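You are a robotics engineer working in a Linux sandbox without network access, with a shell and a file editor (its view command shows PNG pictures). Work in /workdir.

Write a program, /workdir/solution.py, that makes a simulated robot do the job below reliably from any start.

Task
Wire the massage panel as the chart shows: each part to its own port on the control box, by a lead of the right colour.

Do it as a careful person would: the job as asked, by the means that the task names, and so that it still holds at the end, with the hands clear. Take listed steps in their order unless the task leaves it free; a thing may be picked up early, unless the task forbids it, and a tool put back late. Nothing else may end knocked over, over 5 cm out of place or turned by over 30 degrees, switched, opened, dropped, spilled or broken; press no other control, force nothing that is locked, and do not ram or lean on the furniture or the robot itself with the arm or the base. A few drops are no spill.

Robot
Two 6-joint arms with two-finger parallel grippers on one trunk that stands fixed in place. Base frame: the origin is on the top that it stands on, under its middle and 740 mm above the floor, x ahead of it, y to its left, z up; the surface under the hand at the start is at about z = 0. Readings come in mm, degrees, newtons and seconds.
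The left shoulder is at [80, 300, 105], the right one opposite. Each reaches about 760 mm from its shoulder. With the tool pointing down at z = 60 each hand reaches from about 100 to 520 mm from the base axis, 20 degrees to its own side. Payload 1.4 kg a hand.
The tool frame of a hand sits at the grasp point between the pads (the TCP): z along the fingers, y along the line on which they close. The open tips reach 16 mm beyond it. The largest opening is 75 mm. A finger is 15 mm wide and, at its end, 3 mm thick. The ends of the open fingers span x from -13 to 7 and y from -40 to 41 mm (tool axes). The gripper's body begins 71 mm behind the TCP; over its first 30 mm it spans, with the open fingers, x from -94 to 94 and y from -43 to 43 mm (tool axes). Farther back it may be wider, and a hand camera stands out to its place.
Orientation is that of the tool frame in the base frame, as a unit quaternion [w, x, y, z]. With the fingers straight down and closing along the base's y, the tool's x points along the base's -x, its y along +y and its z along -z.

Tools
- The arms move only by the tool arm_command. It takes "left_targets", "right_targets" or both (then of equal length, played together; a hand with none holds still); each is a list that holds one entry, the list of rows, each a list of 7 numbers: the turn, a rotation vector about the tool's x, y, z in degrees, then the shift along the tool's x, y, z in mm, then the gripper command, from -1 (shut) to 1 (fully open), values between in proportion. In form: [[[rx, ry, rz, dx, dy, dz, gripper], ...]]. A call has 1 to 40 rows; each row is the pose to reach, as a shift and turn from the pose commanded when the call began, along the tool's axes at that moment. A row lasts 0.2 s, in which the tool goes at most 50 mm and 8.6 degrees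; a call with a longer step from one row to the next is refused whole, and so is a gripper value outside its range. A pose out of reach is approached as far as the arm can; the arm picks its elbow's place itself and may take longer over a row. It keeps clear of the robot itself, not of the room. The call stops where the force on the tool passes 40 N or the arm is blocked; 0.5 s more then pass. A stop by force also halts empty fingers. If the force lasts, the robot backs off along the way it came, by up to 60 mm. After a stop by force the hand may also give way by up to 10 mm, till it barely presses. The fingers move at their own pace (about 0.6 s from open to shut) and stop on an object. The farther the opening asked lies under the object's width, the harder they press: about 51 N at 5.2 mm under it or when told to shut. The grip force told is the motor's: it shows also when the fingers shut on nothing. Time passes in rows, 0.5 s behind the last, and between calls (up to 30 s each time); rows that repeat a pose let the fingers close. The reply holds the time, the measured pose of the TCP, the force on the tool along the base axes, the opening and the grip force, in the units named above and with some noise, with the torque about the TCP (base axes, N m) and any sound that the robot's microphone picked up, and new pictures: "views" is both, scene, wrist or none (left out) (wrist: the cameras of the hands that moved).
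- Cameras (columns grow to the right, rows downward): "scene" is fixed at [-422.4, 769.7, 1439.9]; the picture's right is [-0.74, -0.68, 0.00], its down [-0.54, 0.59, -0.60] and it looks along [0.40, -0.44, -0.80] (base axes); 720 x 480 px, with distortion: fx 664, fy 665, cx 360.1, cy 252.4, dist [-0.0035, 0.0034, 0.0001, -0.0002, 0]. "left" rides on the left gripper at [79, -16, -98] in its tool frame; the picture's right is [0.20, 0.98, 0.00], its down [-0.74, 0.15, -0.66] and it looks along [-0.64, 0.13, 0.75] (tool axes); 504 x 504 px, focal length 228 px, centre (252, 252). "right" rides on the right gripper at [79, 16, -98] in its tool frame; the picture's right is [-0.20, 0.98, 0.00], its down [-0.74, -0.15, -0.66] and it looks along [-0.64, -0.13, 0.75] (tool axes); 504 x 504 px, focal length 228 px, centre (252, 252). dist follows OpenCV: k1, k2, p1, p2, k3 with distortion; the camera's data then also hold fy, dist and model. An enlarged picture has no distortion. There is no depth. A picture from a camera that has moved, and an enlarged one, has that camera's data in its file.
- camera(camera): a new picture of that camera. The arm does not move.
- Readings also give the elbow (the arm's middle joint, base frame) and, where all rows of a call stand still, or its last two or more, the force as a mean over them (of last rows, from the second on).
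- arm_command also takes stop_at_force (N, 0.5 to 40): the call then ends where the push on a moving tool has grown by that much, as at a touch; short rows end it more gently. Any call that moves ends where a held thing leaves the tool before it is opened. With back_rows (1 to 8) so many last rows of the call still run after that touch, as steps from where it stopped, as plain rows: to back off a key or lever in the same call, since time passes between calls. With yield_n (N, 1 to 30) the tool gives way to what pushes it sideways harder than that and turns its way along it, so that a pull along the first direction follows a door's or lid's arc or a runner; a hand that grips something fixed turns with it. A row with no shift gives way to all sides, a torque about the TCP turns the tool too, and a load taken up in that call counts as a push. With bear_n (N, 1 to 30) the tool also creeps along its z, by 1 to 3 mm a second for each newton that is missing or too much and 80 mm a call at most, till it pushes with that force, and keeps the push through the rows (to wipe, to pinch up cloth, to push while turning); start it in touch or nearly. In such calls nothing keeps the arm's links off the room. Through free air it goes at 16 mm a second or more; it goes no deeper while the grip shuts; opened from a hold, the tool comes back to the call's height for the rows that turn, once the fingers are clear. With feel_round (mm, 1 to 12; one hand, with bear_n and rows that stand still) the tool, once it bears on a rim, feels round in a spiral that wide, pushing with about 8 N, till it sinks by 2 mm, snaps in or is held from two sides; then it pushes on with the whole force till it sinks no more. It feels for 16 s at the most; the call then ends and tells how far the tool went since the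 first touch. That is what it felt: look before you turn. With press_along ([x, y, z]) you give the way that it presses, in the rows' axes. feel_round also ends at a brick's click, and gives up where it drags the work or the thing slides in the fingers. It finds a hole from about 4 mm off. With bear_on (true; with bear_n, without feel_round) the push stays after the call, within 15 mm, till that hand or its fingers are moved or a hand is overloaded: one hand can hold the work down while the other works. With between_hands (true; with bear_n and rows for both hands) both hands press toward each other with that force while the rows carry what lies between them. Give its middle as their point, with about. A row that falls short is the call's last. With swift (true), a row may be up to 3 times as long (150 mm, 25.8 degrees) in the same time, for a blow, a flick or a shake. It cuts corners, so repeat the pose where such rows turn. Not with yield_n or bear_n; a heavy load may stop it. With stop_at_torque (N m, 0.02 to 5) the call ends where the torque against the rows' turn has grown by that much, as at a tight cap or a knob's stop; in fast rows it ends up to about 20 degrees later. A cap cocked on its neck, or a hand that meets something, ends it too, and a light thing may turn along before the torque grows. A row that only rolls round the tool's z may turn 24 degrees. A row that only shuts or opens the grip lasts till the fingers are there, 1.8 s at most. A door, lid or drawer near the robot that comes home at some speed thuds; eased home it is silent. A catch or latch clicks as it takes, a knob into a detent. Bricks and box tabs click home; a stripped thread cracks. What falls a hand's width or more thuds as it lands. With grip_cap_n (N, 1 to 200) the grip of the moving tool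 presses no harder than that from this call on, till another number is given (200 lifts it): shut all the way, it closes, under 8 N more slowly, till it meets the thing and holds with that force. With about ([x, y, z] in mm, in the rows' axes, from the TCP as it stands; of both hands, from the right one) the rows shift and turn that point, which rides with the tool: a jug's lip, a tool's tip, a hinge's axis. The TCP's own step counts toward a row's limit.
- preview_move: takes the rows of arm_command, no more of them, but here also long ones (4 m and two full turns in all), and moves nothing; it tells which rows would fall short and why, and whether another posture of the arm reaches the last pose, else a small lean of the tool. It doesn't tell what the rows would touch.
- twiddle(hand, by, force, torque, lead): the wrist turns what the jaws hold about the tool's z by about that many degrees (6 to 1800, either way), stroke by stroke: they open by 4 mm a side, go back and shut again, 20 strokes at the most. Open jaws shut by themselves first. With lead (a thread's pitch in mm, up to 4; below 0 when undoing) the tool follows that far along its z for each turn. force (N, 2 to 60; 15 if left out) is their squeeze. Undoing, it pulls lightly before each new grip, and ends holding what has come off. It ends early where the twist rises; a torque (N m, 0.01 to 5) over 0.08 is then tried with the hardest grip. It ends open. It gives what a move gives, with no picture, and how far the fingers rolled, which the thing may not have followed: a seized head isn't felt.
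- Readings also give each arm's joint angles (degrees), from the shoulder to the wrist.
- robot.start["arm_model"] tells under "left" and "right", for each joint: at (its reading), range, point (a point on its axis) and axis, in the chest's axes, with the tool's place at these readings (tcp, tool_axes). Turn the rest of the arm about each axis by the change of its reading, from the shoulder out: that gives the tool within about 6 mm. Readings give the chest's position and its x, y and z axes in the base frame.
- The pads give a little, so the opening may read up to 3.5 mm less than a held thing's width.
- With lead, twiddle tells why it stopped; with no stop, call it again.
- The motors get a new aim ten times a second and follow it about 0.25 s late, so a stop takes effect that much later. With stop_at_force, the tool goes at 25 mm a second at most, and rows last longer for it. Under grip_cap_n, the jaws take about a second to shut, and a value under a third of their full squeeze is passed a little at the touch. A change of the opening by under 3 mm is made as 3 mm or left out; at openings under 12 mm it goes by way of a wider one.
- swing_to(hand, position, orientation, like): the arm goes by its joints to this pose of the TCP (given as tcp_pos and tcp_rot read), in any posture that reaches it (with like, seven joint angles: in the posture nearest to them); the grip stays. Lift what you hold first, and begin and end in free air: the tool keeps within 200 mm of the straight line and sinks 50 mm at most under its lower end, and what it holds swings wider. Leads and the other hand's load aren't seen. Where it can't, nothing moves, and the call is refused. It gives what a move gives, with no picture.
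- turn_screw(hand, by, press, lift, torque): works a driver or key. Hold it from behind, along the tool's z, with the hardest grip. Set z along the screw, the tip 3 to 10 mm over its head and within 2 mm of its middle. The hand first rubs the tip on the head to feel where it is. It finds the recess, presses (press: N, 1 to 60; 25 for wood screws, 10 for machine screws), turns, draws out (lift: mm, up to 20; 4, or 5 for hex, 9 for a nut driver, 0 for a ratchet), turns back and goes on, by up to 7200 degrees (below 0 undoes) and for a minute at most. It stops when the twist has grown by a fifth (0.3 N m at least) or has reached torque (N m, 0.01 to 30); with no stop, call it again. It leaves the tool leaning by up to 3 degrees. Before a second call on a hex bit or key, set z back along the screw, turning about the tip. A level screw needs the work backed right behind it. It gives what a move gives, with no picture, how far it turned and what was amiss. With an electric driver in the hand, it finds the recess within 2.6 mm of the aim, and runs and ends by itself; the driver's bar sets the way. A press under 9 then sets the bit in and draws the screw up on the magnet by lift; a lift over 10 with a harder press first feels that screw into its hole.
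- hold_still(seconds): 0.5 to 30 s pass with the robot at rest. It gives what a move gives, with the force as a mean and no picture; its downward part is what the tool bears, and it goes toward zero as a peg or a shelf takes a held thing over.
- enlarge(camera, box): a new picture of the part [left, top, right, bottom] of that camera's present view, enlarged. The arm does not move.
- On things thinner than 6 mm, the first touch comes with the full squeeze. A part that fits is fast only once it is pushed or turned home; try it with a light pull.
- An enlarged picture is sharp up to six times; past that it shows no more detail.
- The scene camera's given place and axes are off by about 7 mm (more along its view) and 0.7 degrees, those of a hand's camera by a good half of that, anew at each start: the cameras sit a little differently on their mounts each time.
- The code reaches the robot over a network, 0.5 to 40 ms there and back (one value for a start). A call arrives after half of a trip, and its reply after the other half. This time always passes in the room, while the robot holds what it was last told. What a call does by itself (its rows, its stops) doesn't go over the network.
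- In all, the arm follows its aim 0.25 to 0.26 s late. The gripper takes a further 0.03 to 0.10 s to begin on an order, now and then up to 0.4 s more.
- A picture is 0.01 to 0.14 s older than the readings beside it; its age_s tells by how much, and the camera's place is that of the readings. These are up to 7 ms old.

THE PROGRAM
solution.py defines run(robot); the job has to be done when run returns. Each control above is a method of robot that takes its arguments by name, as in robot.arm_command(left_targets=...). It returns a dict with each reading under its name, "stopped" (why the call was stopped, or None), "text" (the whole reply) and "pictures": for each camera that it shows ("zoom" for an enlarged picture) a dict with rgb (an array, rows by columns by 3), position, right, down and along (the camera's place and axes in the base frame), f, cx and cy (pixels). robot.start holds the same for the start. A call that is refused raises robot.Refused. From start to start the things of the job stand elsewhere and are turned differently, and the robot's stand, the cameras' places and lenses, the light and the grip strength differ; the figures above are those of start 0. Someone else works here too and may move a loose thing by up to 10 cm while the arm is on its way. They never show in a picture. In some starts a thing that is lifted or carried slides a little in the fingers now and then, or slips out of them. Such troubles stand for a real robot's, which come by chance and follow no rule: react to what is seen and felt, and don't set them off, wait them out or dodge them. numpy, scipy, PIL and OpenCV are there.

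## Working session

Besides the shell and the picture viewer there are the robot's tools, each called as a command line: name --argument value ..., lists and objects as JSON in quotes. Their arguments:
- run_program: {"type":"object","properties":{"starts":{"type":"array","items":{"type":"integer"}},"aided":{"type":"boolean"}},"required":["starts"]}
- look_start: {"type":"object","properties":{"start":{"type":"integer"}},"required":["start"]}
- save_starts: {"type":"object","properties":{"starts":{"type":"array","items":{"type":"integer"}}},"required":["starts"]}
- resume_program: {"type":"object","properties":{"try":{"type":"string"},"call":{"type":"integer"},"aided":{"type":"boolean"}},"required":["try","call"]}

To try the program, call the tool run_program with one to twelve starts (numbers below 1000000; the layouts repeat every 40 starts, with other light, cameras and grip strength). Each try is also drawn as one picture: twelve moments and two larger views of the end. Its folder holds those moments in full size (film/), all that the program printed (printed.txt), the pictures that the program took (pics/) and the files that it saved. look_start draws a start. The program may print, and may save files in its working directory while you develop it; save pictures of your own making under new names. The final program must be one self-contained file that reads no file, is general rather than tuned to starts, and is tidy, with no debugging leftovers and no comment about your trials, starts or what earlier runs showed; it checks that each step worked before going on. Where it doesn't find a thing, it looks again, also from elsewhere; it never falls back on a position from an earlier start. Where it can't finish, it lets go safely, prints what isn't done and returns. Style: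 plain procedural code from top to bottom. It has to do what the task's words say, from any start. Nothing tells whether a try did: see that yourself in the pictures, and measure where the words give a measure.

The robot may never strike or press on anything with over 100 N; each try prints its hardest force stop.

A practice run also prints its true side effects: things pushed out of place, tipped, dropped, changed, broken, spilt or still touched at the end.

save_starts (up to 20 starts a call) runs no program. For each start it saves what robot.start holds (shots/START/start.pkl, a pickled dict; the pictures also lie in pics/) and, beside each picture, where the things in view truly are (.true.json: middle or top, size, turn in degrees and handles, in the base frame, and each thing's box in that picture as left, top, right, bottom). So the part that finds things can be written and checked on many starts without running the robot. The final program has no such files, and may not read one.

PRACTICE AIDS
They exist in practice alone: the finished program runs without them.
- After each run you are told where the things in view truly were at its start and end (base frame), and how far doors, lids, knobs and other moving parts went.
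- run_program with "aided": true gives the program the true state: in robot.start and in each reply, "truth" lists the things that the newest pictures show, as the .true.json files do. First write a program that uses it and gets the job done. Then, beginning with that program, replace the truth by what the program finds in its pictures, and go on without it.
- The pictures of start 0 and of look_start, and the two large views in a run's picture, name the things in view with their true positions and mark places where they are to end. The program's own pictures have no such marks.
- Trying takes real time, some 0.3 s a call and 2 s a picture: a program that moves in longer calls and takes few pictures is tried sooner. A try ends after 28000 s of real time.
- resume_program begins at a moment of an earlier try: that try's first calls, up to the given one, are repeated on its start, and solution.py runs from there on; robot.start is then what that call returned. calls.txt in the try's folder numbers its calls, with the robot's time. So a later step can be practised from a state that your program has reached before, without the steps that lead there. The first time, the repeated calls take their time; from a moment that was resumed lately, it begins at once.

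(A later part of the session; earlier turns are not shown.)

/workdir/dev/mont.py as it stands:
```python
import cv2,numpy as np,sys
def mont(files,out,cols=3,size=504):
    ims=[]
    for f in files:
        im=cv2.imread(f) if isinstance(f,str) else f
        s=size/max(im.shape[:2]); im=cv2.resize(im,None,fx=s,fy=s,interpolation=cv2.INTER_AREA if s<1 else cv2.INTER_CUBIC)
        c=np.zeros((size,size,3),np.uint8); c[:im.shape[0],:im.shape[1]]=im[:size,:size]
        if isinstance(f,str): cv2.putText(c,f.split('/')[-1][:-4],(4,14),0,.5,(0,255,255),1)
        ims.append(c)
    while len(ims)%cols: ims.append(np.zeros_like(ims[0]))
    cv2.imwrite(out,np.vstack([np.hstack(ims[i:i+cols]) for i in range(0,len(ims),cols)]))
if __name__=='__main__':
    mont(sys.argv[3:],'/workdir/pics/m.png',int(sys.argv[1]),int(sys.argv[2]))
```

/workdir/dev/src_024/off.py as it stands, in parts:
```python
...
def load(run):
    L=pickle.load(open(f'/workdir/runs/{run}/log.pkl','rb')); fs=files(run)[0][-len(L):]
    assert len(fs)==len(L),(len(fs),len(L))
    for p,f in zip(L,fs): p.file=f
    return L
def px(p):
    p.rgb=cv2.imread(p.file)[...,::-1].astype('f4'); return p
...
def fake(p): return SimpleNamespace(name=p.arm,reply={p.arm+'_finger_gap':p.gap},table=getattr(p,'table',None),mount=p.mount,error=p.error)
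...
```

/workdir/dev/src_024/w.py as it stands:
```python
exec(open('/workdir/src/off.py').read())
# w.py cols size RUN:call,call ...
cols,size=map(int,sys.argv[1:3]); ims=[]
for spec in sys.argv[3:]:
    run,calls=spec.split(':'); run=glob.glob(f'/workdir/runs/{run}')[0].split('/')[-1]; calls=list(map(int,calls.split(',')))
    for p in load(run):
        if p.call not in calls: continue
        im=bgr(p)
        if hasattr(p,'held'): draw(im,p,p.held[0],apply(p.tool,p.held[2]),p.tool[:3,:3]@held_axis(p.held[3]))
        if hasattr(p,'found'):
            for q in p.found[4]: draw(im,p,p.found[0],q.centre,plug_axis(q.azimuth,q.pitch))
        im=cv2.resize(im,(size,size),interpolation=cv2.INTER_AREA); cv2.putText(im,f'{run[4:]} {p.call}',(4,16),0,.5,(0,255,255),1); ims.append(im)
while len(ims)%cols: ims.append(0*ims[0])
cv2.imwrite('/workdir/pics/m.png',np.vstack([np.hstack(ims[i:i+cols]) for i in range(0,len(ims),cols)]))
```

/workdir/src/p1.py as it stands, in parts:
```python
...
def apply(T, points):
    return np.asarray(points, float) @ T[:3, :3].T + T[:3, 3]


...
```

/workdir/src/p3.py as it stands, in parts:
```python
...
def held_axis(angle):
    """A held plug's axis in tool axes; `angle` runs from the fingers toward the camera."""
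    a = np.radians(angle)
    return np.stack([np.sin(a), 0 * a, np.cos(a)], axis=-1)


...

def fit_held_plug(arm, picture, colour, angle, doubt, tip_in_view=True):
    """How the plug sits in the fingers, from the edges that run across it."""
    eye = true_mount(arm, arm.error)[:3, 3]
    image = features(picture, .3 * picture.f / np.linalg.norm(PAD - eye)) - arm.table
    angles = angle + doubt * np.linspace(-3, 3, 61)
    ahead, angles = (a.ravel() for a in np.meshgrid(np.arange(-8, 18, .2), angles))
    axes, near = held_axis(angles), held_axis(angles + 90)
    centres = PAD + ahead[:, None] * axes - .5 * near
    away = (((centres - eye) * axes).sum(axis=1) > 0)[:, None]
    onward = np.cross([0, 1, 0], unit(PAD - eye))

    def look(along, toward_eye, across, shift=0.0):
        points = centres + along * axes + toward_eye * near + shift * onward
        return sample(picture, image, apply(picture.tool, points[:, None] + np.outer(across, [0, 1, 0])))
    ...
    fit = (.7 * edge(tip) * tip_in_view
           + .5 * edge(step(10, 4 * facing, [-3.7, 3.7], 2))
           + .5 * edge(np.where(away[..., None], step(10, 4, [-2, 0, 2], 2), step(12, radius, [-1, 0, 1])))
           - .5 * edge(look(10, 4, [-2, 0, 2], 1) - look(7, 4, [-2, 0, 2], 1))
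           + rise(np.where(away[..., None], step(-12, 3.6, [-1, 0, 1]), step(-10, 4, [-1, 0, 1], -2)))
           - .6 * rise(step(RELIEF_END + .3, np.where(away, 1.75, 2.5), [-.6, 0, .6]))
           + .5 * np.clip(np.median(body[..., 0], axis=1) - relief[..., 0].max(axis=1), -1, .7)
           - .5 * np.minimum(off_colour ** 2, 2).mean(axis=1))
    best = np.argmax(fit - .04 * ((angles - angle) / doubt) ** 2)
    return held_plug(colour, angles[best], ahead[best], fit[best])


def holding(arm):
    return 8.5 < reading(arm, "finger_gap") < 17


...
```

```bash
cd /workdir; f(){ echo "## $1"; awk -v a=$2 -v b=$3 '$1>=a && $1<=b' runs/026_start$1/notes.txt | grep -v 'plans\|short\| ring \|fitting\|wall' | sed 's/centre=//g; s/azimuth/az/g' | cut -c1-170; }; f 19 620 684;  f 1 311 326; f 1 690 726; f 3 428 460; python3 src/w.py 4 320 026_start19:621-640 026_start1:315-322,691-702 026_start3:432-446 >/dev/null; grep short runs/026_start19/notes.txt | awk '{print $NF}' | sort | uniq -c; grep short runs/026_start19/notes.txt | head -5 | cut -c1-200;  grep short runs/026_start5/notes.txt | head -3 | cut -c1-200
```

```text
## 19
620 check 1 []
620 ===== M4 0 t 871.4
622  look left (-170.0 -290.0 6.0) []
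625  look left (-170.0 290.0 6.0) []
628  look left (-170.0 -116.0 6.0) []
630  look left (-170.0 116.0 6.0) []
633  look left (60.0 -330.0 6.0) []
636  look left (60.0 330.0 6.0) []
638  look left (60.0 -110.0 6.0) [{(79.0 -147.2 42.5) az=183.7 pitch=-6.3 fit=0.60}]
640  look left (60.0 110.0 6.0) [{(81.8 149.8 42.2) az=214.7 pitch=2.6 fit=0.56}]
643  look left (-280.0 -330.0 6.0) []
661  look left (-280.0 330.0 6.0) []
671  look left (-280.0 -110.0 6.0) []
684  look left (-280.0 110.0 6.0) []
684 TROUBLE no grey lead is in reach
## 1
311 ===== M1 1 t 457.0
315  look left (-10.0 263.0 15.0) [{(-17.9 264.3 5.8) az=115.2 pitch=0.17 fit=0.85} {(-88.1 312.2 6.1) az=181.8 pitch=0.70 fit=0.62}]
317 pick {(-19.2 262.8 6.6) az=112.6 pitch=9.5 fit=0.86} {cost=0.00 point=(-16.6 256.5 7.8) az=112.6 tilt=-15 gap=28.0 back=7}
320   probe (0.2 0.1 -0.8) [0.50 -0.30 3.1]
322   gap 1.20 51.5
322 TROUBLE the fingers missed the plug
326 ===== M1 1 t 479.5
## 1
690 ===== M3 1 t 996.3
694  look left (-10.0 199.0 15.0) [{(28.3 174.9 18.2) az=166.2 pitch=2.9 fit=0.70}]
696  look left (-10.0 199.0 15.0) [{(25.9 171.3 16.6) az=146.2 pitch=1.45 fit=0.71} {(-79.0 163.5 54.4) az=259.9 pitch=53.9 fit=0.57}]
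698  look left (-10.0 199.0 15.0) [{(24.0 176.0 28.6) az=173.4 pitch=56.7 fit=0.73}]
698 free None None None
705 STOP stopped in row 1 (right hand): the force on the tool passed its limit at 40 N (the readings are from after the stop); the commanded pose is now the measured one
705 TROUBLE the fingers missed the seated plug
709 ===== M3 1 t 1039.6
713  look left (-10.0 199.0 15.0) [{(24.7 176.9 25.9) az=165.5 pitch=-0.75 fit=0.70}]
715  look left (-10.0 199.0 15.0) [{(21.9 175.6 16.7) az=304.5 pitch=2.6 fit=0.55}]
717  look left (-10.0 199.0 15.0) [{(23.4 176.3 28.5) az=172.8 pitch=55.6 fit=0.71}]
717 free None None None
725 [heard: pop]
726   held {angle=13.4 ahead=-3.4 fit=1.9} tilt 6.1 [1]
726 TROUBLE the plug sits badly in the fingers
## 3
428 ===== M2 1 t 639.5
432  look right (-10.0 -199.0 15.0) [{(-25.3 -206.8 14.5) az=256.8 pitch=37.7 fit=0.84}]
434 pick {(-23.7 -206.1 14.5) az=247.3 pitch=33.7 fit=0.69} {cost=0.00 point=(-21.4 -200.7 18.4) az=247.3 tilt=-15 gap=28.0 back=7}
437   probe (0.2 0.4 -3.0) [0.00 -0.90 0.50]
439   gap 10.5 57.6
441   held {angle=37.7 ahead=6.0 fit=1.45} tilt 52.6 [86]
444   held {angle=44.9 ahead=6.6 fit=1.8} tilt 27.5 [54]
448   push 2.0 (-1.2 2.2 17.6) [-0.90 0.70 -0.80] 5.9
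449   held {angle=30.0 ahead=4.2 fit=2.1} tilt 11.8 [22]
450   push 6.4 (-0.2 0.4 17.9) [1.7 2.7 2.7] 6.0
451   held {angle=27.5 ahead=3.6 fit=2.1} tilt 8.9 [18]
452   push 10.1 (1.9 -4.0 17.6) [2.2 3.0 3.4] 6.6
453   held {angle=17.2 ahead=1.40 fit=2.0} tilt 1.4 [7]
455 TROUBLE the plug is not in the fingers
459 ===== M2 1 t 680.6
     45 glide
     12 let_go
    331 move
     33 travel
644   short [n: row 12 (row 12: joint 4 at its end (1 is at the shoulder); short by 8.0 mm and 2.0 degrees)] travel
645   short [n: row 1 (row 1: joint 4 at its end (1 is at the shoulder); short by 16.0 mm and 7.0 degrees)] glide
646   short [n: row 1 (row 1: the arm would meet the robot's body; short by 7.0 mm and 7.0 degrees)] move
647   short [n: row 1 (row 1: the arm would meet the robot's body; short by 7.0 mm and 8.0 degrees)] move
648   short [n: row 1 (row 1: joint 4 at its end (1 is at the shoulder); short by 8.0 mm and 7.0 degrees)] move
753   short [an: row 16 (row 16: joint 4 at its end (1 is at the shoulder); short by 11.0 mm and 1.0 degrees)] carry
868   short [n: row 8 (row 8: the arm would meet the robot's body; short by 26.0 mm and 5.0 degrees)] travel
869   short [n: row 1 (row 1: the arm would meet the robot's body; short by 25.0 mm and 4.0 degrees)] glide
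```

View /workdir/pics/m.png

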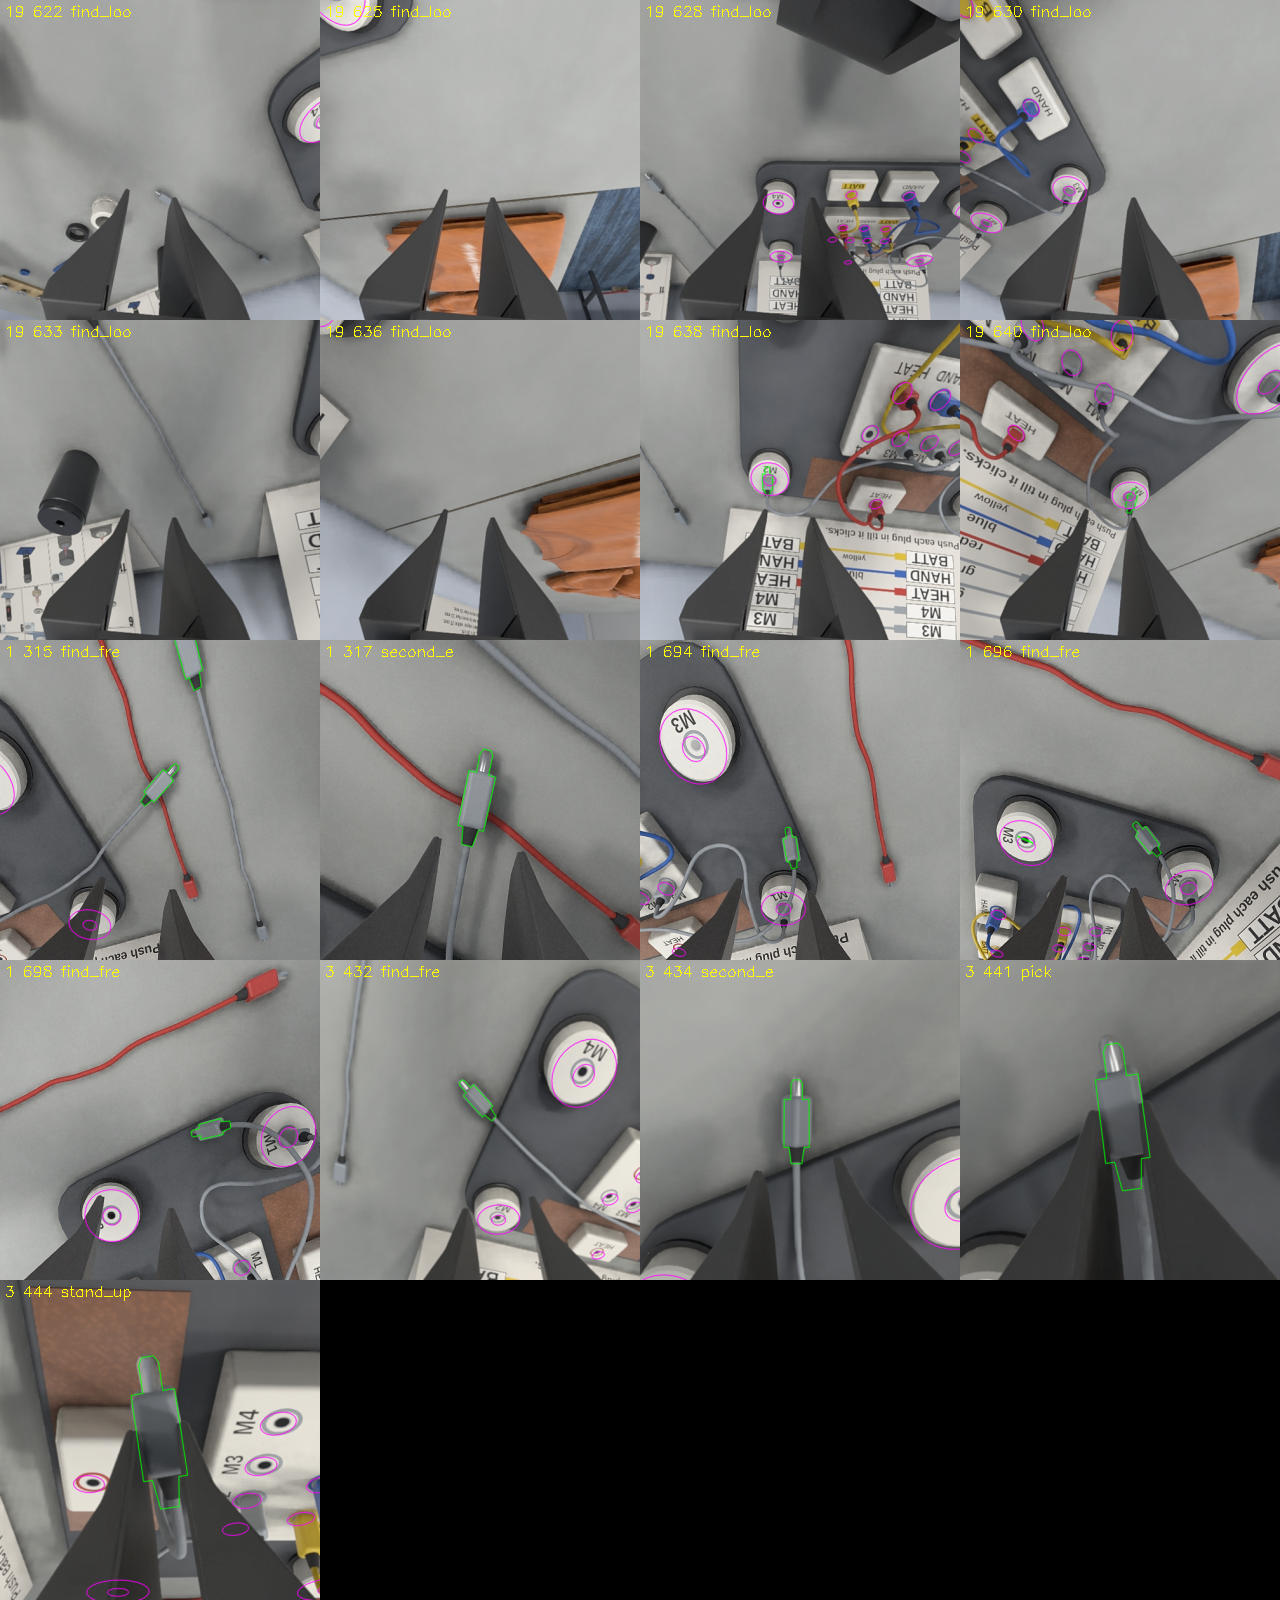

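```bash
cd /workdir; cat > src/pk.py <<'E'
exec(open('/workdir/src/off.py').read())
C={0:(381,33),1:(381,33),4:(381,33),5:(381,33),14:(381,33),2:(416,68),6:(416,68),3:(416,-3),19:(381,386)}
for run in sys.argv[1:]:
    c=np.array([*C.get(int(run.split('start')[1]),(381,33)),0]); N=open(f'/workdir/runs/{run}/notes.txt').read().split('\n')
    for p in load(run):
        if p.tag=='pick':
            q=p.found[4][0]; e=p.found[1]
            T=[t for t in p.truth if np.linalg.norm(t['centre']-c-q.centre)<25]
            if not T: continue
            t=T[0]; tc=np.array(t['centre'])-c; tp=90-t['tilt'] if t['tilt']<=90 else t['tilt']-90
            if abs(q.centre[2]-tc[2])>2.5 or abs(abs(q.pitch)-tp)>9:
                g=[l.split('gap')[1].split()[0] for l in N if '  gap' in l and 0<int(l.split()[0])-p.call<10]
                print(run[4:],p.call,q.colour,'first',e.centre.round(0),'%.0f %.0f'%(e.azimuth,e.pitch),'fit',q.centre.round(1),'%.0f %.0f f%.2f'%(q.azimuth,q.pitch,q.fit),'true',tc,tp,g)
E
python3 src/pk.py 026_start{0,1,2,3,4,5,6,19} 024_start{14,3}; grep -c ' pick ' runs/026*/notes.txt
```

```text
start1 601 grey first [ -45. -165.   19.] 299 17 fit [ -46.2 -162.4   19.8] 305 23 f0.93 true [ -43. -165.   23.] 27 ['11.3']
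start1 647 grey first [-172. -225.    6.] 180 -5 fit [-169.5 -221.8    2.2] 181 -0 f0.76 true [-169. -220.    6.] 0 ['11.0']
start1 743 grey first [-213.  -75.    9.] 238 18 fit [-222.2  -83.8   18. ] 239 45 f0.55 true [-224.  -85.   28.] 47 []
start1 745 grey first [-213.  -75.    9.] 238 18 fit [-223.1  -82.4   17.1] 239 45 f0.53 true [-224.  -85.   28.] 47 []
start2 395 blue first [-230.   94.    6.] 240 2 fit [-234.    95.7    6. ] 238 -0 f0.95 true [-233.   91.    9.] 0 ['10.9']
start2 482 blue first [-232.  104.    6.] 248 3 fit [-236.9  105.9    6.1] 246 -1 f0.93 true [-235.  101.    9.] 0 ['14.8']
start3 263 grey first [-173. -222.    6.] 179 2 fit [-171.5 -220.9    3.1] 181 -0 f0.80 true [-168. -220.    6.] 0 ['10.9']
start3 434 grey first [ -25. -207.   15.] 257 38 fit [ -23.7 -206.1   14.5] 247 34 f0.69 true [ -21. -205.   10.] 7 ['10.5']
start3 502 grey first [ -27. -190.   17.] 211 45 fit [ -26.8 -189.5   13.5] 213 32 f0.77 true [ -25. -189.   15.] 17 ['10.9']
start3 690 red first [  -6. -225.    6.] 246 -1 fit [  -4.6 -223.8    5.6] 247 0 f1.07 true [  -3. -225.    8.] 10 ['10.9']
start3 856 grey first [-239.   89.   12.] 202 27 fit [-235.6   94.2   15.6] 207 38 f0.57 true [-236.   92.   13.] 36 ['11.3']
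start4 474 grey first [-18. 142.  17.] 192 8 fit [-19.7 141.8  17.2] 193 4 f0.98 true [-20. 141.  20.] 11 ['11.1']
start4 521 grey first [-54. 252.   6.] 74 2 fit [-55.  252.1   6.4] 72 4 f0.84 true [-54. 252.   9.] 14 ['11.1']
start5 318 grey first [-24. 276.   5.] 104 0 fit [-22.4 273.5   2.5] 104 -0 f0.89 true [-21. 275.   6.] 0 ['11.2']
start5 560 grey first [ -16. -201.    5.] 240 -2 fit [ -16.5 -200.9    6.3] 244 2 f0.85 true [ -17. -202.    9.] 9 ['11.2']
start5 905 grey first [-213. -329.    7.] 182 -14 fit [-215.9 -328.5    6.8] 183 -10 f0.81 true [-215. -327.    6.] 0 ['0.00']
start6 760 grey first [-231.  105.    7.] 200 -12 fit [-236.6  109.     8.2] 209 16 f0.42 true [-233.  106.   13.] 36 []
start19 404 grey first [ -28. -201.    6.] 250 1 fit [ -28.8 -201.5    5.9] 252 1 f0.87 true [ -29. -202.    8.] 11 ['11.1']
start19 493 grey first [-18. 203.   6.] 106 1 fit [-20.1 203.9   6.4] 103 3 f0.89 true [-20. 204.   8.] 12 ['11.1']
start14 375 grey first [   5. -202.    5.] 243 -1 fit [   5.9 -201.7    6.4] 245 1 f0.81 true [   5. -203.   10.] 8 ['15.9']
start14 418 grey first [-172. -224.    7.] 180 -8 fit [-168.9 -221.     3.1] 181 -2 f0.77 true [-169. -220.    6.] 0 ['11.1']
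start14 465 grey first [-18. 213.   6.] 108 1 fit [-19.  212.4   4.9] 106 -0 f0.90 true [-17. 213.   8.] 9 ['11.1']
start14 588 red first [ -17. -169.   16.] 225 -1 fit [ -14.1 -166.7   15. ] 224 -0 f1.10 true [ -15. -168.   18.] 0 ['11.1']
start3 324 grey first [-174.  221.    6.] 181 -6 fit [-173.   219.9    3. ] 181 -0 f0.76 true [-168.  220.    6.] 0 ['10.9']
runs/026_start0/notes.txt:3
runs/026_start1/notes.txt:14
runs/026_start19/notes.txt:12
runs/026_start2/notes.txt:8
runs/026_start3/notes.txt:17
runs/026_start4/notes.txt:18
runs/026_start5/notes.txt:14
runs/026_start6/notes.txt:13
```

```bash
cd /workdir/src; python3 - <<'E'
def sub(f,a,b):
    s=open(f).read(); assert s.count(a)==1,(f,a,s.count(a)); open(f,'w').write(s.replace(a,b))
sub('p3.py','''    angles = angle + doubt * np.linspace(-3, 3, 61)
    ahead, angles = (a.ravel() for a in np.meshgrid(np.arange(-8, 18, .2), angles))''','''    ahead, angles = (a.ravel() for a in np.meshgrid(np.arange(-8, 18, .2), np.arange(-10., 112)))''')
E
cat > hf.py <<'E'
exec(open('/workdir/src/off.py').read())
src=open('/workdir/src/p3.py').read(); i=src.index('def fit_held_plug'); j=src.index('def holding')
body=src[i:j]; body=body[:body.index('    best = np.argmax')]+'    return fit.reshape(122,-1)\n'
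exec(body.replace('def fit_held_plug','def held_map'))
out=[]
for run in sys.argv[2:]:
    for p in load(run):
        if not hasattr(p,'held'): continue
        c=apply(p.tool,p.held[2]); base=np.array([*{2:(416,68),6:(416,68),3:(416,-3),19:(381,386)}.get(int(run.split('start')[1]),(381,33)),0])
        T=[t for t in p.truth if np.linalg.norm(t['centre']-base-c)<18 and t['name'].startswith(p.held[0])]
        if not T: continue
        px(p); tip=p.args[1] if len(p.args)>1 else True
        M=held_map(fake(p),p,p.held[0],p.held[1],p.args[0],tip); M2=M if tip else held_map(fake(p),p,p.held[0],p.held[1],p.args[0],True)
        tilts=np.degrees(np.arccos(-(held_axis(np.arange(-10.,112))@p.tool[:3,:3].T)[:,2]))
        out.append(dict(run=run,call=p.call,by=p.by,tip=tip,prior=p.held[1],doubt=p.args[0],old=p.held[3],fit=M.max(1),ahead=M.argmax(1)*.2-8,fit2=M2.max(1),tilts=tilts,true=T[0]['tilt'],gap=p.gap))
pickle.dump(out,open(sys.argv[1],'wb')); print(len(out))
E
(python3 hf.py /tmp/h1.pkl 026_start{1,3,4} & python3 hf.py /tmp/h2.pkl 026_start{5,6,19} 024_start14; wait)
cat > hf2.py <<'E'
import pickle,numpy as np
D=pickle.load(open('/tmp/h1.pkl','rb'))+pickle.load(open('/tmp/h2.pkl','rb')); A=np.arange(-10.,112)
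def pickit(d,cap,mode):
    f=d['fit']
    if not d['tip'] and mode: f=np.where(A>d['prior']+mode[0],np.maximum(f,d['fit2']-mode[1]),f)
    pen=np.minimum(.04*((A-d['prior'])/d['doubt'])**2,cap); b=np.argmax(f-pen); return b,f[b]
def err(d,b): t=d['tilts'][b]; return min(abs(t-d['true']),abs(180-t-d['true']))
for cap in (9,.5,.35,.25,.15,.08):
  for mode in (None,(10,.3),(0,.2)):
    E=np.array([(err(d,pickit(d,cap,mode)[0]),d['tip']) for d in D]); print(cap,mode,'tip: >12:',int(((E[:,0]>12)&(E[:,1]==1)).sum()),'of',int(E[:,1].sum()),' wall: >14:',int(((E[:,0]>14)&(E[:,1]==0)).sum()),'of',int((E[:,1]==0).sum()))
E
python3 hf2.py
```

```text
323
316
9 None tip: >12: 120 of 371  wall: >14: 113 of 268
9 (10, 0.3) tip: >12: 120 of 371  wall: >14: 113 of 268
9 (0, 0.2) tip: >12: 120 of 371  wall: >14: 107 of 268
0.5 None tip: >12: 43 of 371  wall: >14: 75 of 268
0.5 (10, 0.3) tip: >12: 43 of 371  wall: >14: 63 of 268
0.5 (0, 0.2) tip: >12: 43 of 371  wall: >14: 45 of 268
0.35 None tip: >12: 30 of 371  wall: >14: 47 of 268
0.35 (10, 0.3) tip: >12: 30 of 371  wall: >14: 38 of 268
0.35 (0, 0.2) tip: >12: 30 of 371  wall: >14: 31 of 268
0.25 None tip: >12: 22 of 371  wall: >14: 35 of 268
0.25 (10, 0.3) tip: >12: 22 of 371  wall: >14: 28 of 268
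0.25 (0, 0.2) tip: >12: 22 of 371  wall: >14: 21 of 268
0.15 None tip: >12: 19 of 371  wall: >14: 17 of 268
0.15 (10, 0.3) tip: >12: 19 of 371  wall: >14: 14 of 268
0.15 (0, 0.2) tip: >12: 19 of 371  wall: >14: 13 of 268
0.08 None tip: >12: 17 of 371  wall: >14: 11 of 268
0.08 (10, 0.3) tip: >12: 17 of 371  wall: >14: 12 of 268
0.08 (0, 0.2) tip: >12: 17 of 371  wall: >14: 13 of 268
```

```bash
cd /workdir/src; cat >> hf2.py <<'E'
print()
for cap in (.1,.04,0):
  E=np.array([(err(d,pickit(d,cap,None)[0]),d['tip']) for d in D]); print(cap,int(((E[:,0]>12)&(E[:,1]==1)).sum()),int(((E[:,0]>14)&(E[:,1]==0)).sum()))
for d in D:
    b,f=pickit(d,.1,None); e=err(d,b)
    if e>12: 
        tb=np.argmax(np.where([err(d,k)<6 for k in range(122)],d['fit'],-9))
        print(d['run'][9:],d['call'],d['by'][:6],'tip' if d['tip'] else 'wall','prior %.0f'%d['prior'],'got',A[b],'tilt %.0f'%d['tilts'][b],'true',d['true'],'fit %.2f ahead %.1f'%(f,d['ahead'][b]),'| right',A[tb],'%.2f'%d['fit'][tb],'gap',d['gap'])
G=np.array([pickit(d,.1,None)[1] for d in D if err(d,pickit(d,.1,None)[0])<12 and d['tip']]); print(np.percentile(G,[0,1,3,10,50]))
G=np.array([pickit(d,.1,None)[1] for d in D if err(d,pickit(d,.1,None)[0])<12 and not d['tip']]); print(np.percentile(G,[0,1,3,10,50]))
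E
python3 hf2.py | tail -n +19
```

```text
0.1 18 11
0.04 17 10
0 17 9
1 63 stand_ wall prior 27 got 35.0 tilt 15 true 30 fit 2.51 ahead 3.0 | right 44.0 2.23 gap 11.9
1 527 stand_ wall prior 27 got 34.0 tilt 15 true 27 fit 1.95 ahead 5.0 | right 41.0 1.79 gap 11.9
3 444 stand_ tip prior 38 got 45.0 tilt 28 true 54 fit 1.78 ahead 6.6 | right 77.0 1.69 gap 10.5
3 511 pick tip prior 43 got 48.0 tilt 59 true 72 fit 2.11 ahead 6.4 | right 63.0 2.11 gap 10.9
3 656 stand_ wall prior 27 got 31.0 tilt 12 true 24 fit 1.10 ahead 5.4 | right 0.0 1.04 gap 12.1
3 660 stand_ wall prior 20 got 99.0 tilt 80 true 15 fit 1.25 ahead 10.2 | right 29.0 0.97 gap 12.1
3 753 stand_ wall prior 27 got 80.0 tilt 60 true 34 fit 1.78 ahead 4.2 | right 51.0 1.29 gap 11.7
3 755 stand_ wall prior 22 got 76.0 tilt 56 true 31 fit 1.65 ahead 4.8 | right -8.0 1.39 gap 11.7
3 757 stand_ wall prior 22 got 83.0 tilt 62 true 30 fit 1.68 ahead 3.4 | right -5.0 1.24 gap 11.7
3 787 plug_i tip prior 31 got 104.0 tilt 70 true 32 fit 2.10 ahead -4.0 | right 2.0 1.48 gap 10.9
3 826 plug_i tip prior 25 got -4.0 tilt 31 true 67 fit 2.06 ahead -0.8 | right 96.0 2.04 gap 10.9
3 888 insert tip prior 20 got -10.0 tilt 32 true 1 fit 2.54 ahead 0.6 | right 21.0 1.98 gap 10.9
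4 453 pick tip prior 33 got 37.0 tilt 52 true 74 fit 1.98 ahead 1.6 | right 65.0 1.59 gap 11.1
4 455 stand_ tip prior 37 got 92.0 tilt 75 true 43 fit 1.65 ahead 3.0 | right 65.0 1.60 gap 11.1
4 460 stand_ wall prior 27 got 26.0 tilt 7 true 20 fit 1.80 ahead 0.0 | right 44.0 1.84 gap 11.6
4 582 stand_ wall prior 27 got 40.0 tilt 20 true 32 fit 1.89 ahead 5.2 | right 47.0 1.90 gap 11.9
4 596 insert tip prior 18 got 4.0 tilt 16 true 3 fit 2.22 ahead -0.4 | right 17.0 2.10 gap 11.1
4 909 stand_ wall prior 27 got 24.0 tilt 5 true 36 fit 1.84 ahead 9.0 | right 51.0 1.14 gap 11.9
4 911 stand_ wall prior 20 got 21.0 tilt 3 true 37 fit 1.69 ahead 6.2 | right 57.0 0.89 gap 11.9
4 914 stand_ tip prior 22 got 32.0 tilt 15 true 38 fit 2.41 ahead 5.0 | right 61.0 2.29 gap 11.1
4 924 insert tip prior 31 got 68.0 tilt 35 true 23 fit 2.83 ahead 6.6 | right 54.0 2.69 gap 11.1
5 384 stand_ wall prior 29 got 33.0 tilt 12 true 33 fit 1.77 ahead 3.2 | right 48.0 1.77 gap 11.9
5 386 stand_ wall prior 25 got 34.0 tilt 13 true 28 fit 1.84 ahead 3.0 | right 43.0 1.77 gap 11.9
5 388 stand_ wall prior 25 got 32.0 tilt 10 true 23 fit 1.85 ahead 2.6 | right 39.0 1.77 gap 11.9
5 524 insert tip prior 19 got 0.0 tilt 21 true 5 fit 2.26 ahead -5.6 | right 14.0 2.09 gap 11.2
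5 545 insert tip prior 21 got 4.0 tilt 19 true 4 fit 2.38 ahead -4.0 | right 21.0 2.08 gap 11.2
5 688 plug_i tip prior 20 got -6.0 tilt 29 true 4 fit 0.95 ahead -3.2 | right 18.0 0.73 gap 11.2
5 693 insert tip prior 20 got 93.0 tilt 72 true 4 fit 1.95 ahead 3.4 | right 13.0 1.17 gap 11.2
6 364 plug_i tip prior 14 got 17.0 tilt 3 true 90 fit 1.81 ahead 9.8 | right 110.0 1.66 gap 11.0
6 375 plug_i tip prior 9 got 11.0 tilt 8 true 91 fit 1.76 ahead 8.8 | right 110.0 1.78 gap 11.0
6 815 plug_i tip prior 13 got 8.0 tilt 13 true 87 fit 1.60 ahead 12.2 | right 111.0 1.61 gap 11.0
6 850 plug_i tip prior 9 got 8.0 tilt 2 true 98 fit 1.57 ahead 12.2 | right 111.0 1.67 gap 11.0
19 550 stand_ wall prior 27 got 88.0 tilt 69 true 18 fit 1.56 ahead 8.8 | right 32.0 1.22 gap 11.8
14 522 stand_ wall prior 27 got 82.0 tilt 62 true 25 fit 1.12 ahead 4.0 | right -1.0 0.88 gap 11.8
[1.3029518  1.72226574 1.88271457 2.04814064 2.31112206]
[1.19387364 1.70359185 1.72115977 1.7950736  1.99753306]
```

```bash
cd /workdir; python3 src/w.py 4 300 026_start3:888,511 026_start4:596,914,909 026_start5:524,545,693; awk '$1>=425 && $1<=434' runs/026_start4/notes.txt | cut -c1-160;  awk '$1>=506 && $1<=553' runs/026_start5/notes.txt | cut -c1-150
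```

```text
425   rolled gap 15.4 53.9
427   held {angle=54.0 ahead=5.6 fit=2.1} tilt 69.1 [76]
427 wall [(-57.8 139.0 36.0) 165]
429   held {angle=55.6 ahead=5.6 fit=2.2} tilt 38.6 [45]
433 STOP stopped in row 6 (left hand): the held thing left the tool; the commanded pose is now the measured one
433 TROUBLE stopped in row 6 (left hand): the held thing left the tool; the commanded pose is now the measured one
506   push 2.0 (-8.1 2.8 17.6) [-2.6 1.6 0.00] 5.5
507   held {angle=34.0 ahead=3.0 fit=1.9} tilt 14.1 [24]
508   push 7.6 (-5.5 -1.3 16.4) [-0.90 2.5 0.20] 5.9
509   held {angle=29.5 ahead=2.2 fit=1.9} tilt 9.6 [15]
510   push 11.9 (-1.4 -4.3 15.8) [-2.2 2.3 1.10] 5.9
511   held {angle=21.3 ahead=0.60 fit=1.8} tilt 1.5 [7]
514   held {angle=19.3 ahead=0.40 fit=2.4} tilt 1.7 [9]
514  fitting {cost=0.00 azimuth=180 tilt=21.3}
524   held {angle=14.5 ahead=-1.00 fit=2.1} tilt 6.8 [5]
526    ring (-3.4 1.3 0.0) 0.38
526   hop 0 aim (7.5 -0.0 -4.5) tip (9.5 1.4 3.8) miss (-17.8 0.4) [-2.7 -3.1 11.4]
529    ring (-2.9 1.1 0.0) 0.27
529   hop 1 aim (-10.3 0.4 -0.7) tip (-9.3 1.2 4.5) miss (0.6 0.5) [-0.70 0.90 11.3]
532    ring (-2.3 0.9 0.0) 0.27
532   hop 2 aim (-9.8 0.9 -0.7) tip (-8.1 1.9 4.8) miss (-0.5 -0.4) [0.30 0.20 9.4]
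533   feel (-8.2 0.3 0.4) [-4.0 -2.9 24.9] []
535   held {angle=9.7 ahead=-1.8 fit=1.32} tilt 12.5 [4]
535  fitting {cost=0.00 azimuth=180 tilt=11.7}
540   held {angle=17.7 ahead=0.20 fit=2.0} tilt 6.0 [15]
542   held {angle=20.7 ahead=0.60 fit=2.5} tilt 7.9 [14]
542  fitting {cost=0.00 azimuth=180 tilt=22.7}
545   held {angle=21.1 ahead=0.60 fit=2.1} tilt 1.5 [4]
547    ring (-1.4 0.8 0.0) 0.37
547   hop 0 aim (7.5 -0.0 -4.5) tip (7.1 -0.7 3.0) miss (-12.4 1.9) [0.40 0.70 9.1]
550    ring (-0.9 1.3 0.0) 0.31
550   hop 1 aim (-4.9 1.9 -1.5) tip (-4.7 1.4 1.7) miss (1.6 0.2) [0.00 0.00 4.6]
551 [heard: snap]
551   feel (-4.7 -0.7 -9.7) [-6.6 -1.8 25.6] [heard: snap]
```

View /workdir/pics/m.png

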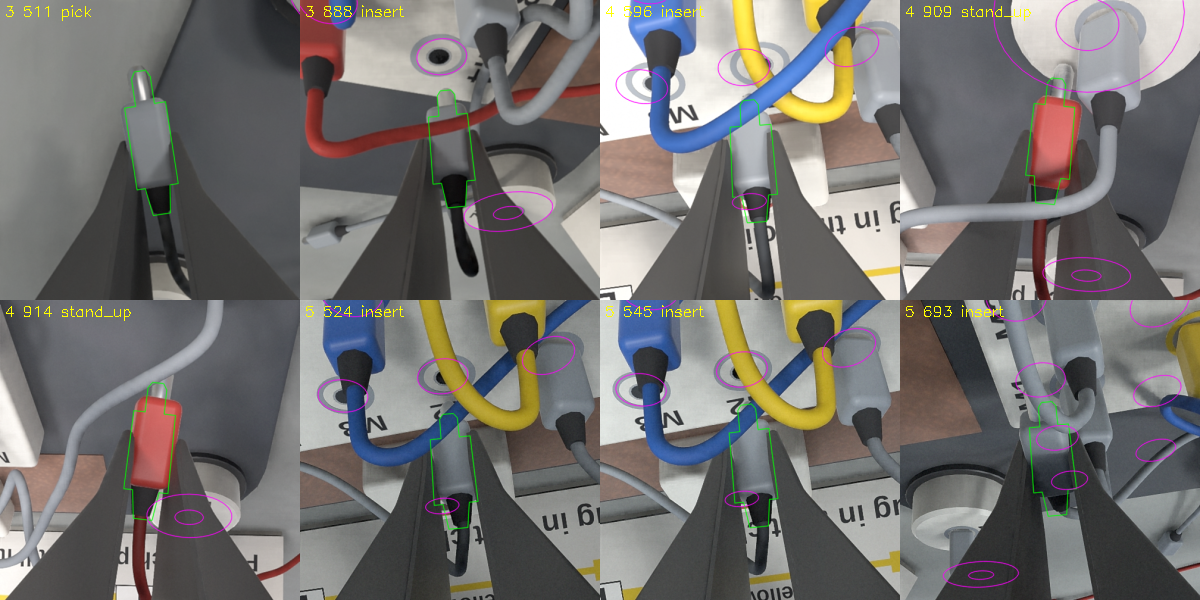

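```bash
cd /workdir; grep -B1 -A1 'rolled' runs/026*/notes.txt | cut -c1-130; grep -h '  gap' runs/026*/notes.txt runs/024*/notes.txt | awk '{print int($3)}' | sort -n | uniq -c | tr '\n' ' '; awk '$1>=437 && $1<=466' runs/026_start4/notes.txt | cut -c1-160; awk '$1>=412 && $1<=425' runs/026_start4/notes.txt | cut -c1-160; grep -n -i 'plug\|cord\|lead' dev/*.md NOTES* 2>/dev/null | head
```

```text
runs/026_start1/notes.txt-107   gap 15.1 51.7
runs/026_start1/notes.txt:110   rolled gap 11.0 52.5
runs/026_start1/notes.txt-112   held {angle=88.8 ahead=6.4 fit=2.6} tilt 88.8 []
--
runs/026_start2/notes.txt-489   gap 14.8 54.9
runs/026_start2/notes.txt:492   rolled gap 10.9 55.0
runs/026_start2/notes.txt-494   held {angle=75.0 ahead=12.4 fit=2.6} tilt 89.8 [90]
--
runs/026_start3/notes.txt-910   gap 15.6 58.1
runs/026_start3/notes.txt:913   rolled gap 15.2 57.8
runs/026_start3/notes.txt-915   held {angle=82.6 ahead=7.6 fit=2.2} tilt 92.5 [88]
--
runs/026_start4/notes.txt-422   gap 15.9 53.7
runs/026_start4/notes.txt:425   rolled gap 15.4 53.9
runs/026_start4/notes.txt-427   held {angle=54.0 ahead=5.6 fit=2.1} tilt 69.1 [76]
--
runs/026_start4/notes.txt-448   gap 15.7 54.1
runs/026_start4/notes.txt:451   rolled gap 11.1 53.9
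runs/026_start4/notes.txt-453   held {angle=37.5 ahead=1.6 fit=2.0} tilt 52.3 [74]
--
runs/026_start5/notes.txt-773   gap 14.8 53.8
runs/026_start5/notes.txt:776   rolled gap 11.2 54.1
runs/026_start5/notes.txt-778   held {angle=92.0 ahead=6.8 fit=2.1} tilt 107.1 [110]
      3 0       1 1      35 10      69 11       2 14       6 15 437 ===== M1 0 t 612.9
437 plans [[left {azimuth=-110 tilt=17 cost=81.4 spot=(-10.0 263.0 15.0)}] [right {azimuth=-90 tilt=17 cost=90.1 spot=(-10.0 263.0 15.0)}]]
440  look left (-59.8 138.7 6.0) [{centre=(-30.1 129.9 16.8) azimuth=197.3 pitch=5.9 fit=0.81}]
442 pick {centre=(-35.5 130.2 25.8) azimuth=204.3 pitch=41.7 fit=0.69} {cost=0.00 point=(-30.8 132.4 30.5) azimuth=204.3 tilt=-15 gap=28.0 back=7}
446   probe (-0.2 0.6 -2.0) [0.10 -0.10 0.40]
448   gap 15.7 54.1
451   rolled gap 11.1 53.9
453   held {angle=37.5 ahead=1.6 fit=2.0} tilt 52.3 [74]
453 wall [(-57.8 151.0 36.0) 195]
455   held {angle=40.7 ahead=2.4 fit=1.5} tilt 24.1 [43]
459   push 2.0 (5.0 1.4 16.2) [2.4 0.20 -0.80] 6.0
460   held {angle=26.0 ahead=0.00 fit=1.8} tilt 7.3 [20]
461   push 5.2 (4.3 0.1 15.3) [2.2 0.30 0.30] 5.6
462   held {angle=38.5 ahead=1.6 fit=1.8} tilt 19.3 [19]
463   push 12.2 (-0.5 -1.4 16.8) [1.20 -0.40 0.50] 2.6
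464   held {angle=29.8 ahead=-0.20 fit=1.8} tilt 10.1 [20]
465 STOP stopped in row 1 (left hand): the held thing left the tool; the commanded pose is now the measured one
465 TROUBLE stopped in row 1 (left hand): the held thing left the tool; the commanded pose is now the measured one
412 ===== M1 0 t 578.2
412 plans [[left {azimuth=-110 tilt=17 cost=81.4 spot=(-10.0 263.0 15.0)}] [right {azimuth=-90 tilt=17 cost=90.1 spot=(-10.0 263.0 15.0)}]]
415  look left (-225.0 110.0 6.0) [{centre=(-247.4 96.2 9.5) azimuth=174.2 pitch=20.1 fit=0.70}]
417 pick {centre=(-248.5 97.3 9.4) azimuth=171.7 pitch=13.8 fit=0.68} {cost=0.00 point=(-241.7 96.3 11.0) azimuth=171.7 tilt=-15 gap=28.0 back=7}
420   probe (-0.2 0.7 -2.9) [0.40 -0.50 1.10]
422   gap 15.9 53.7
425   rolled gap 15.4 53.9
```

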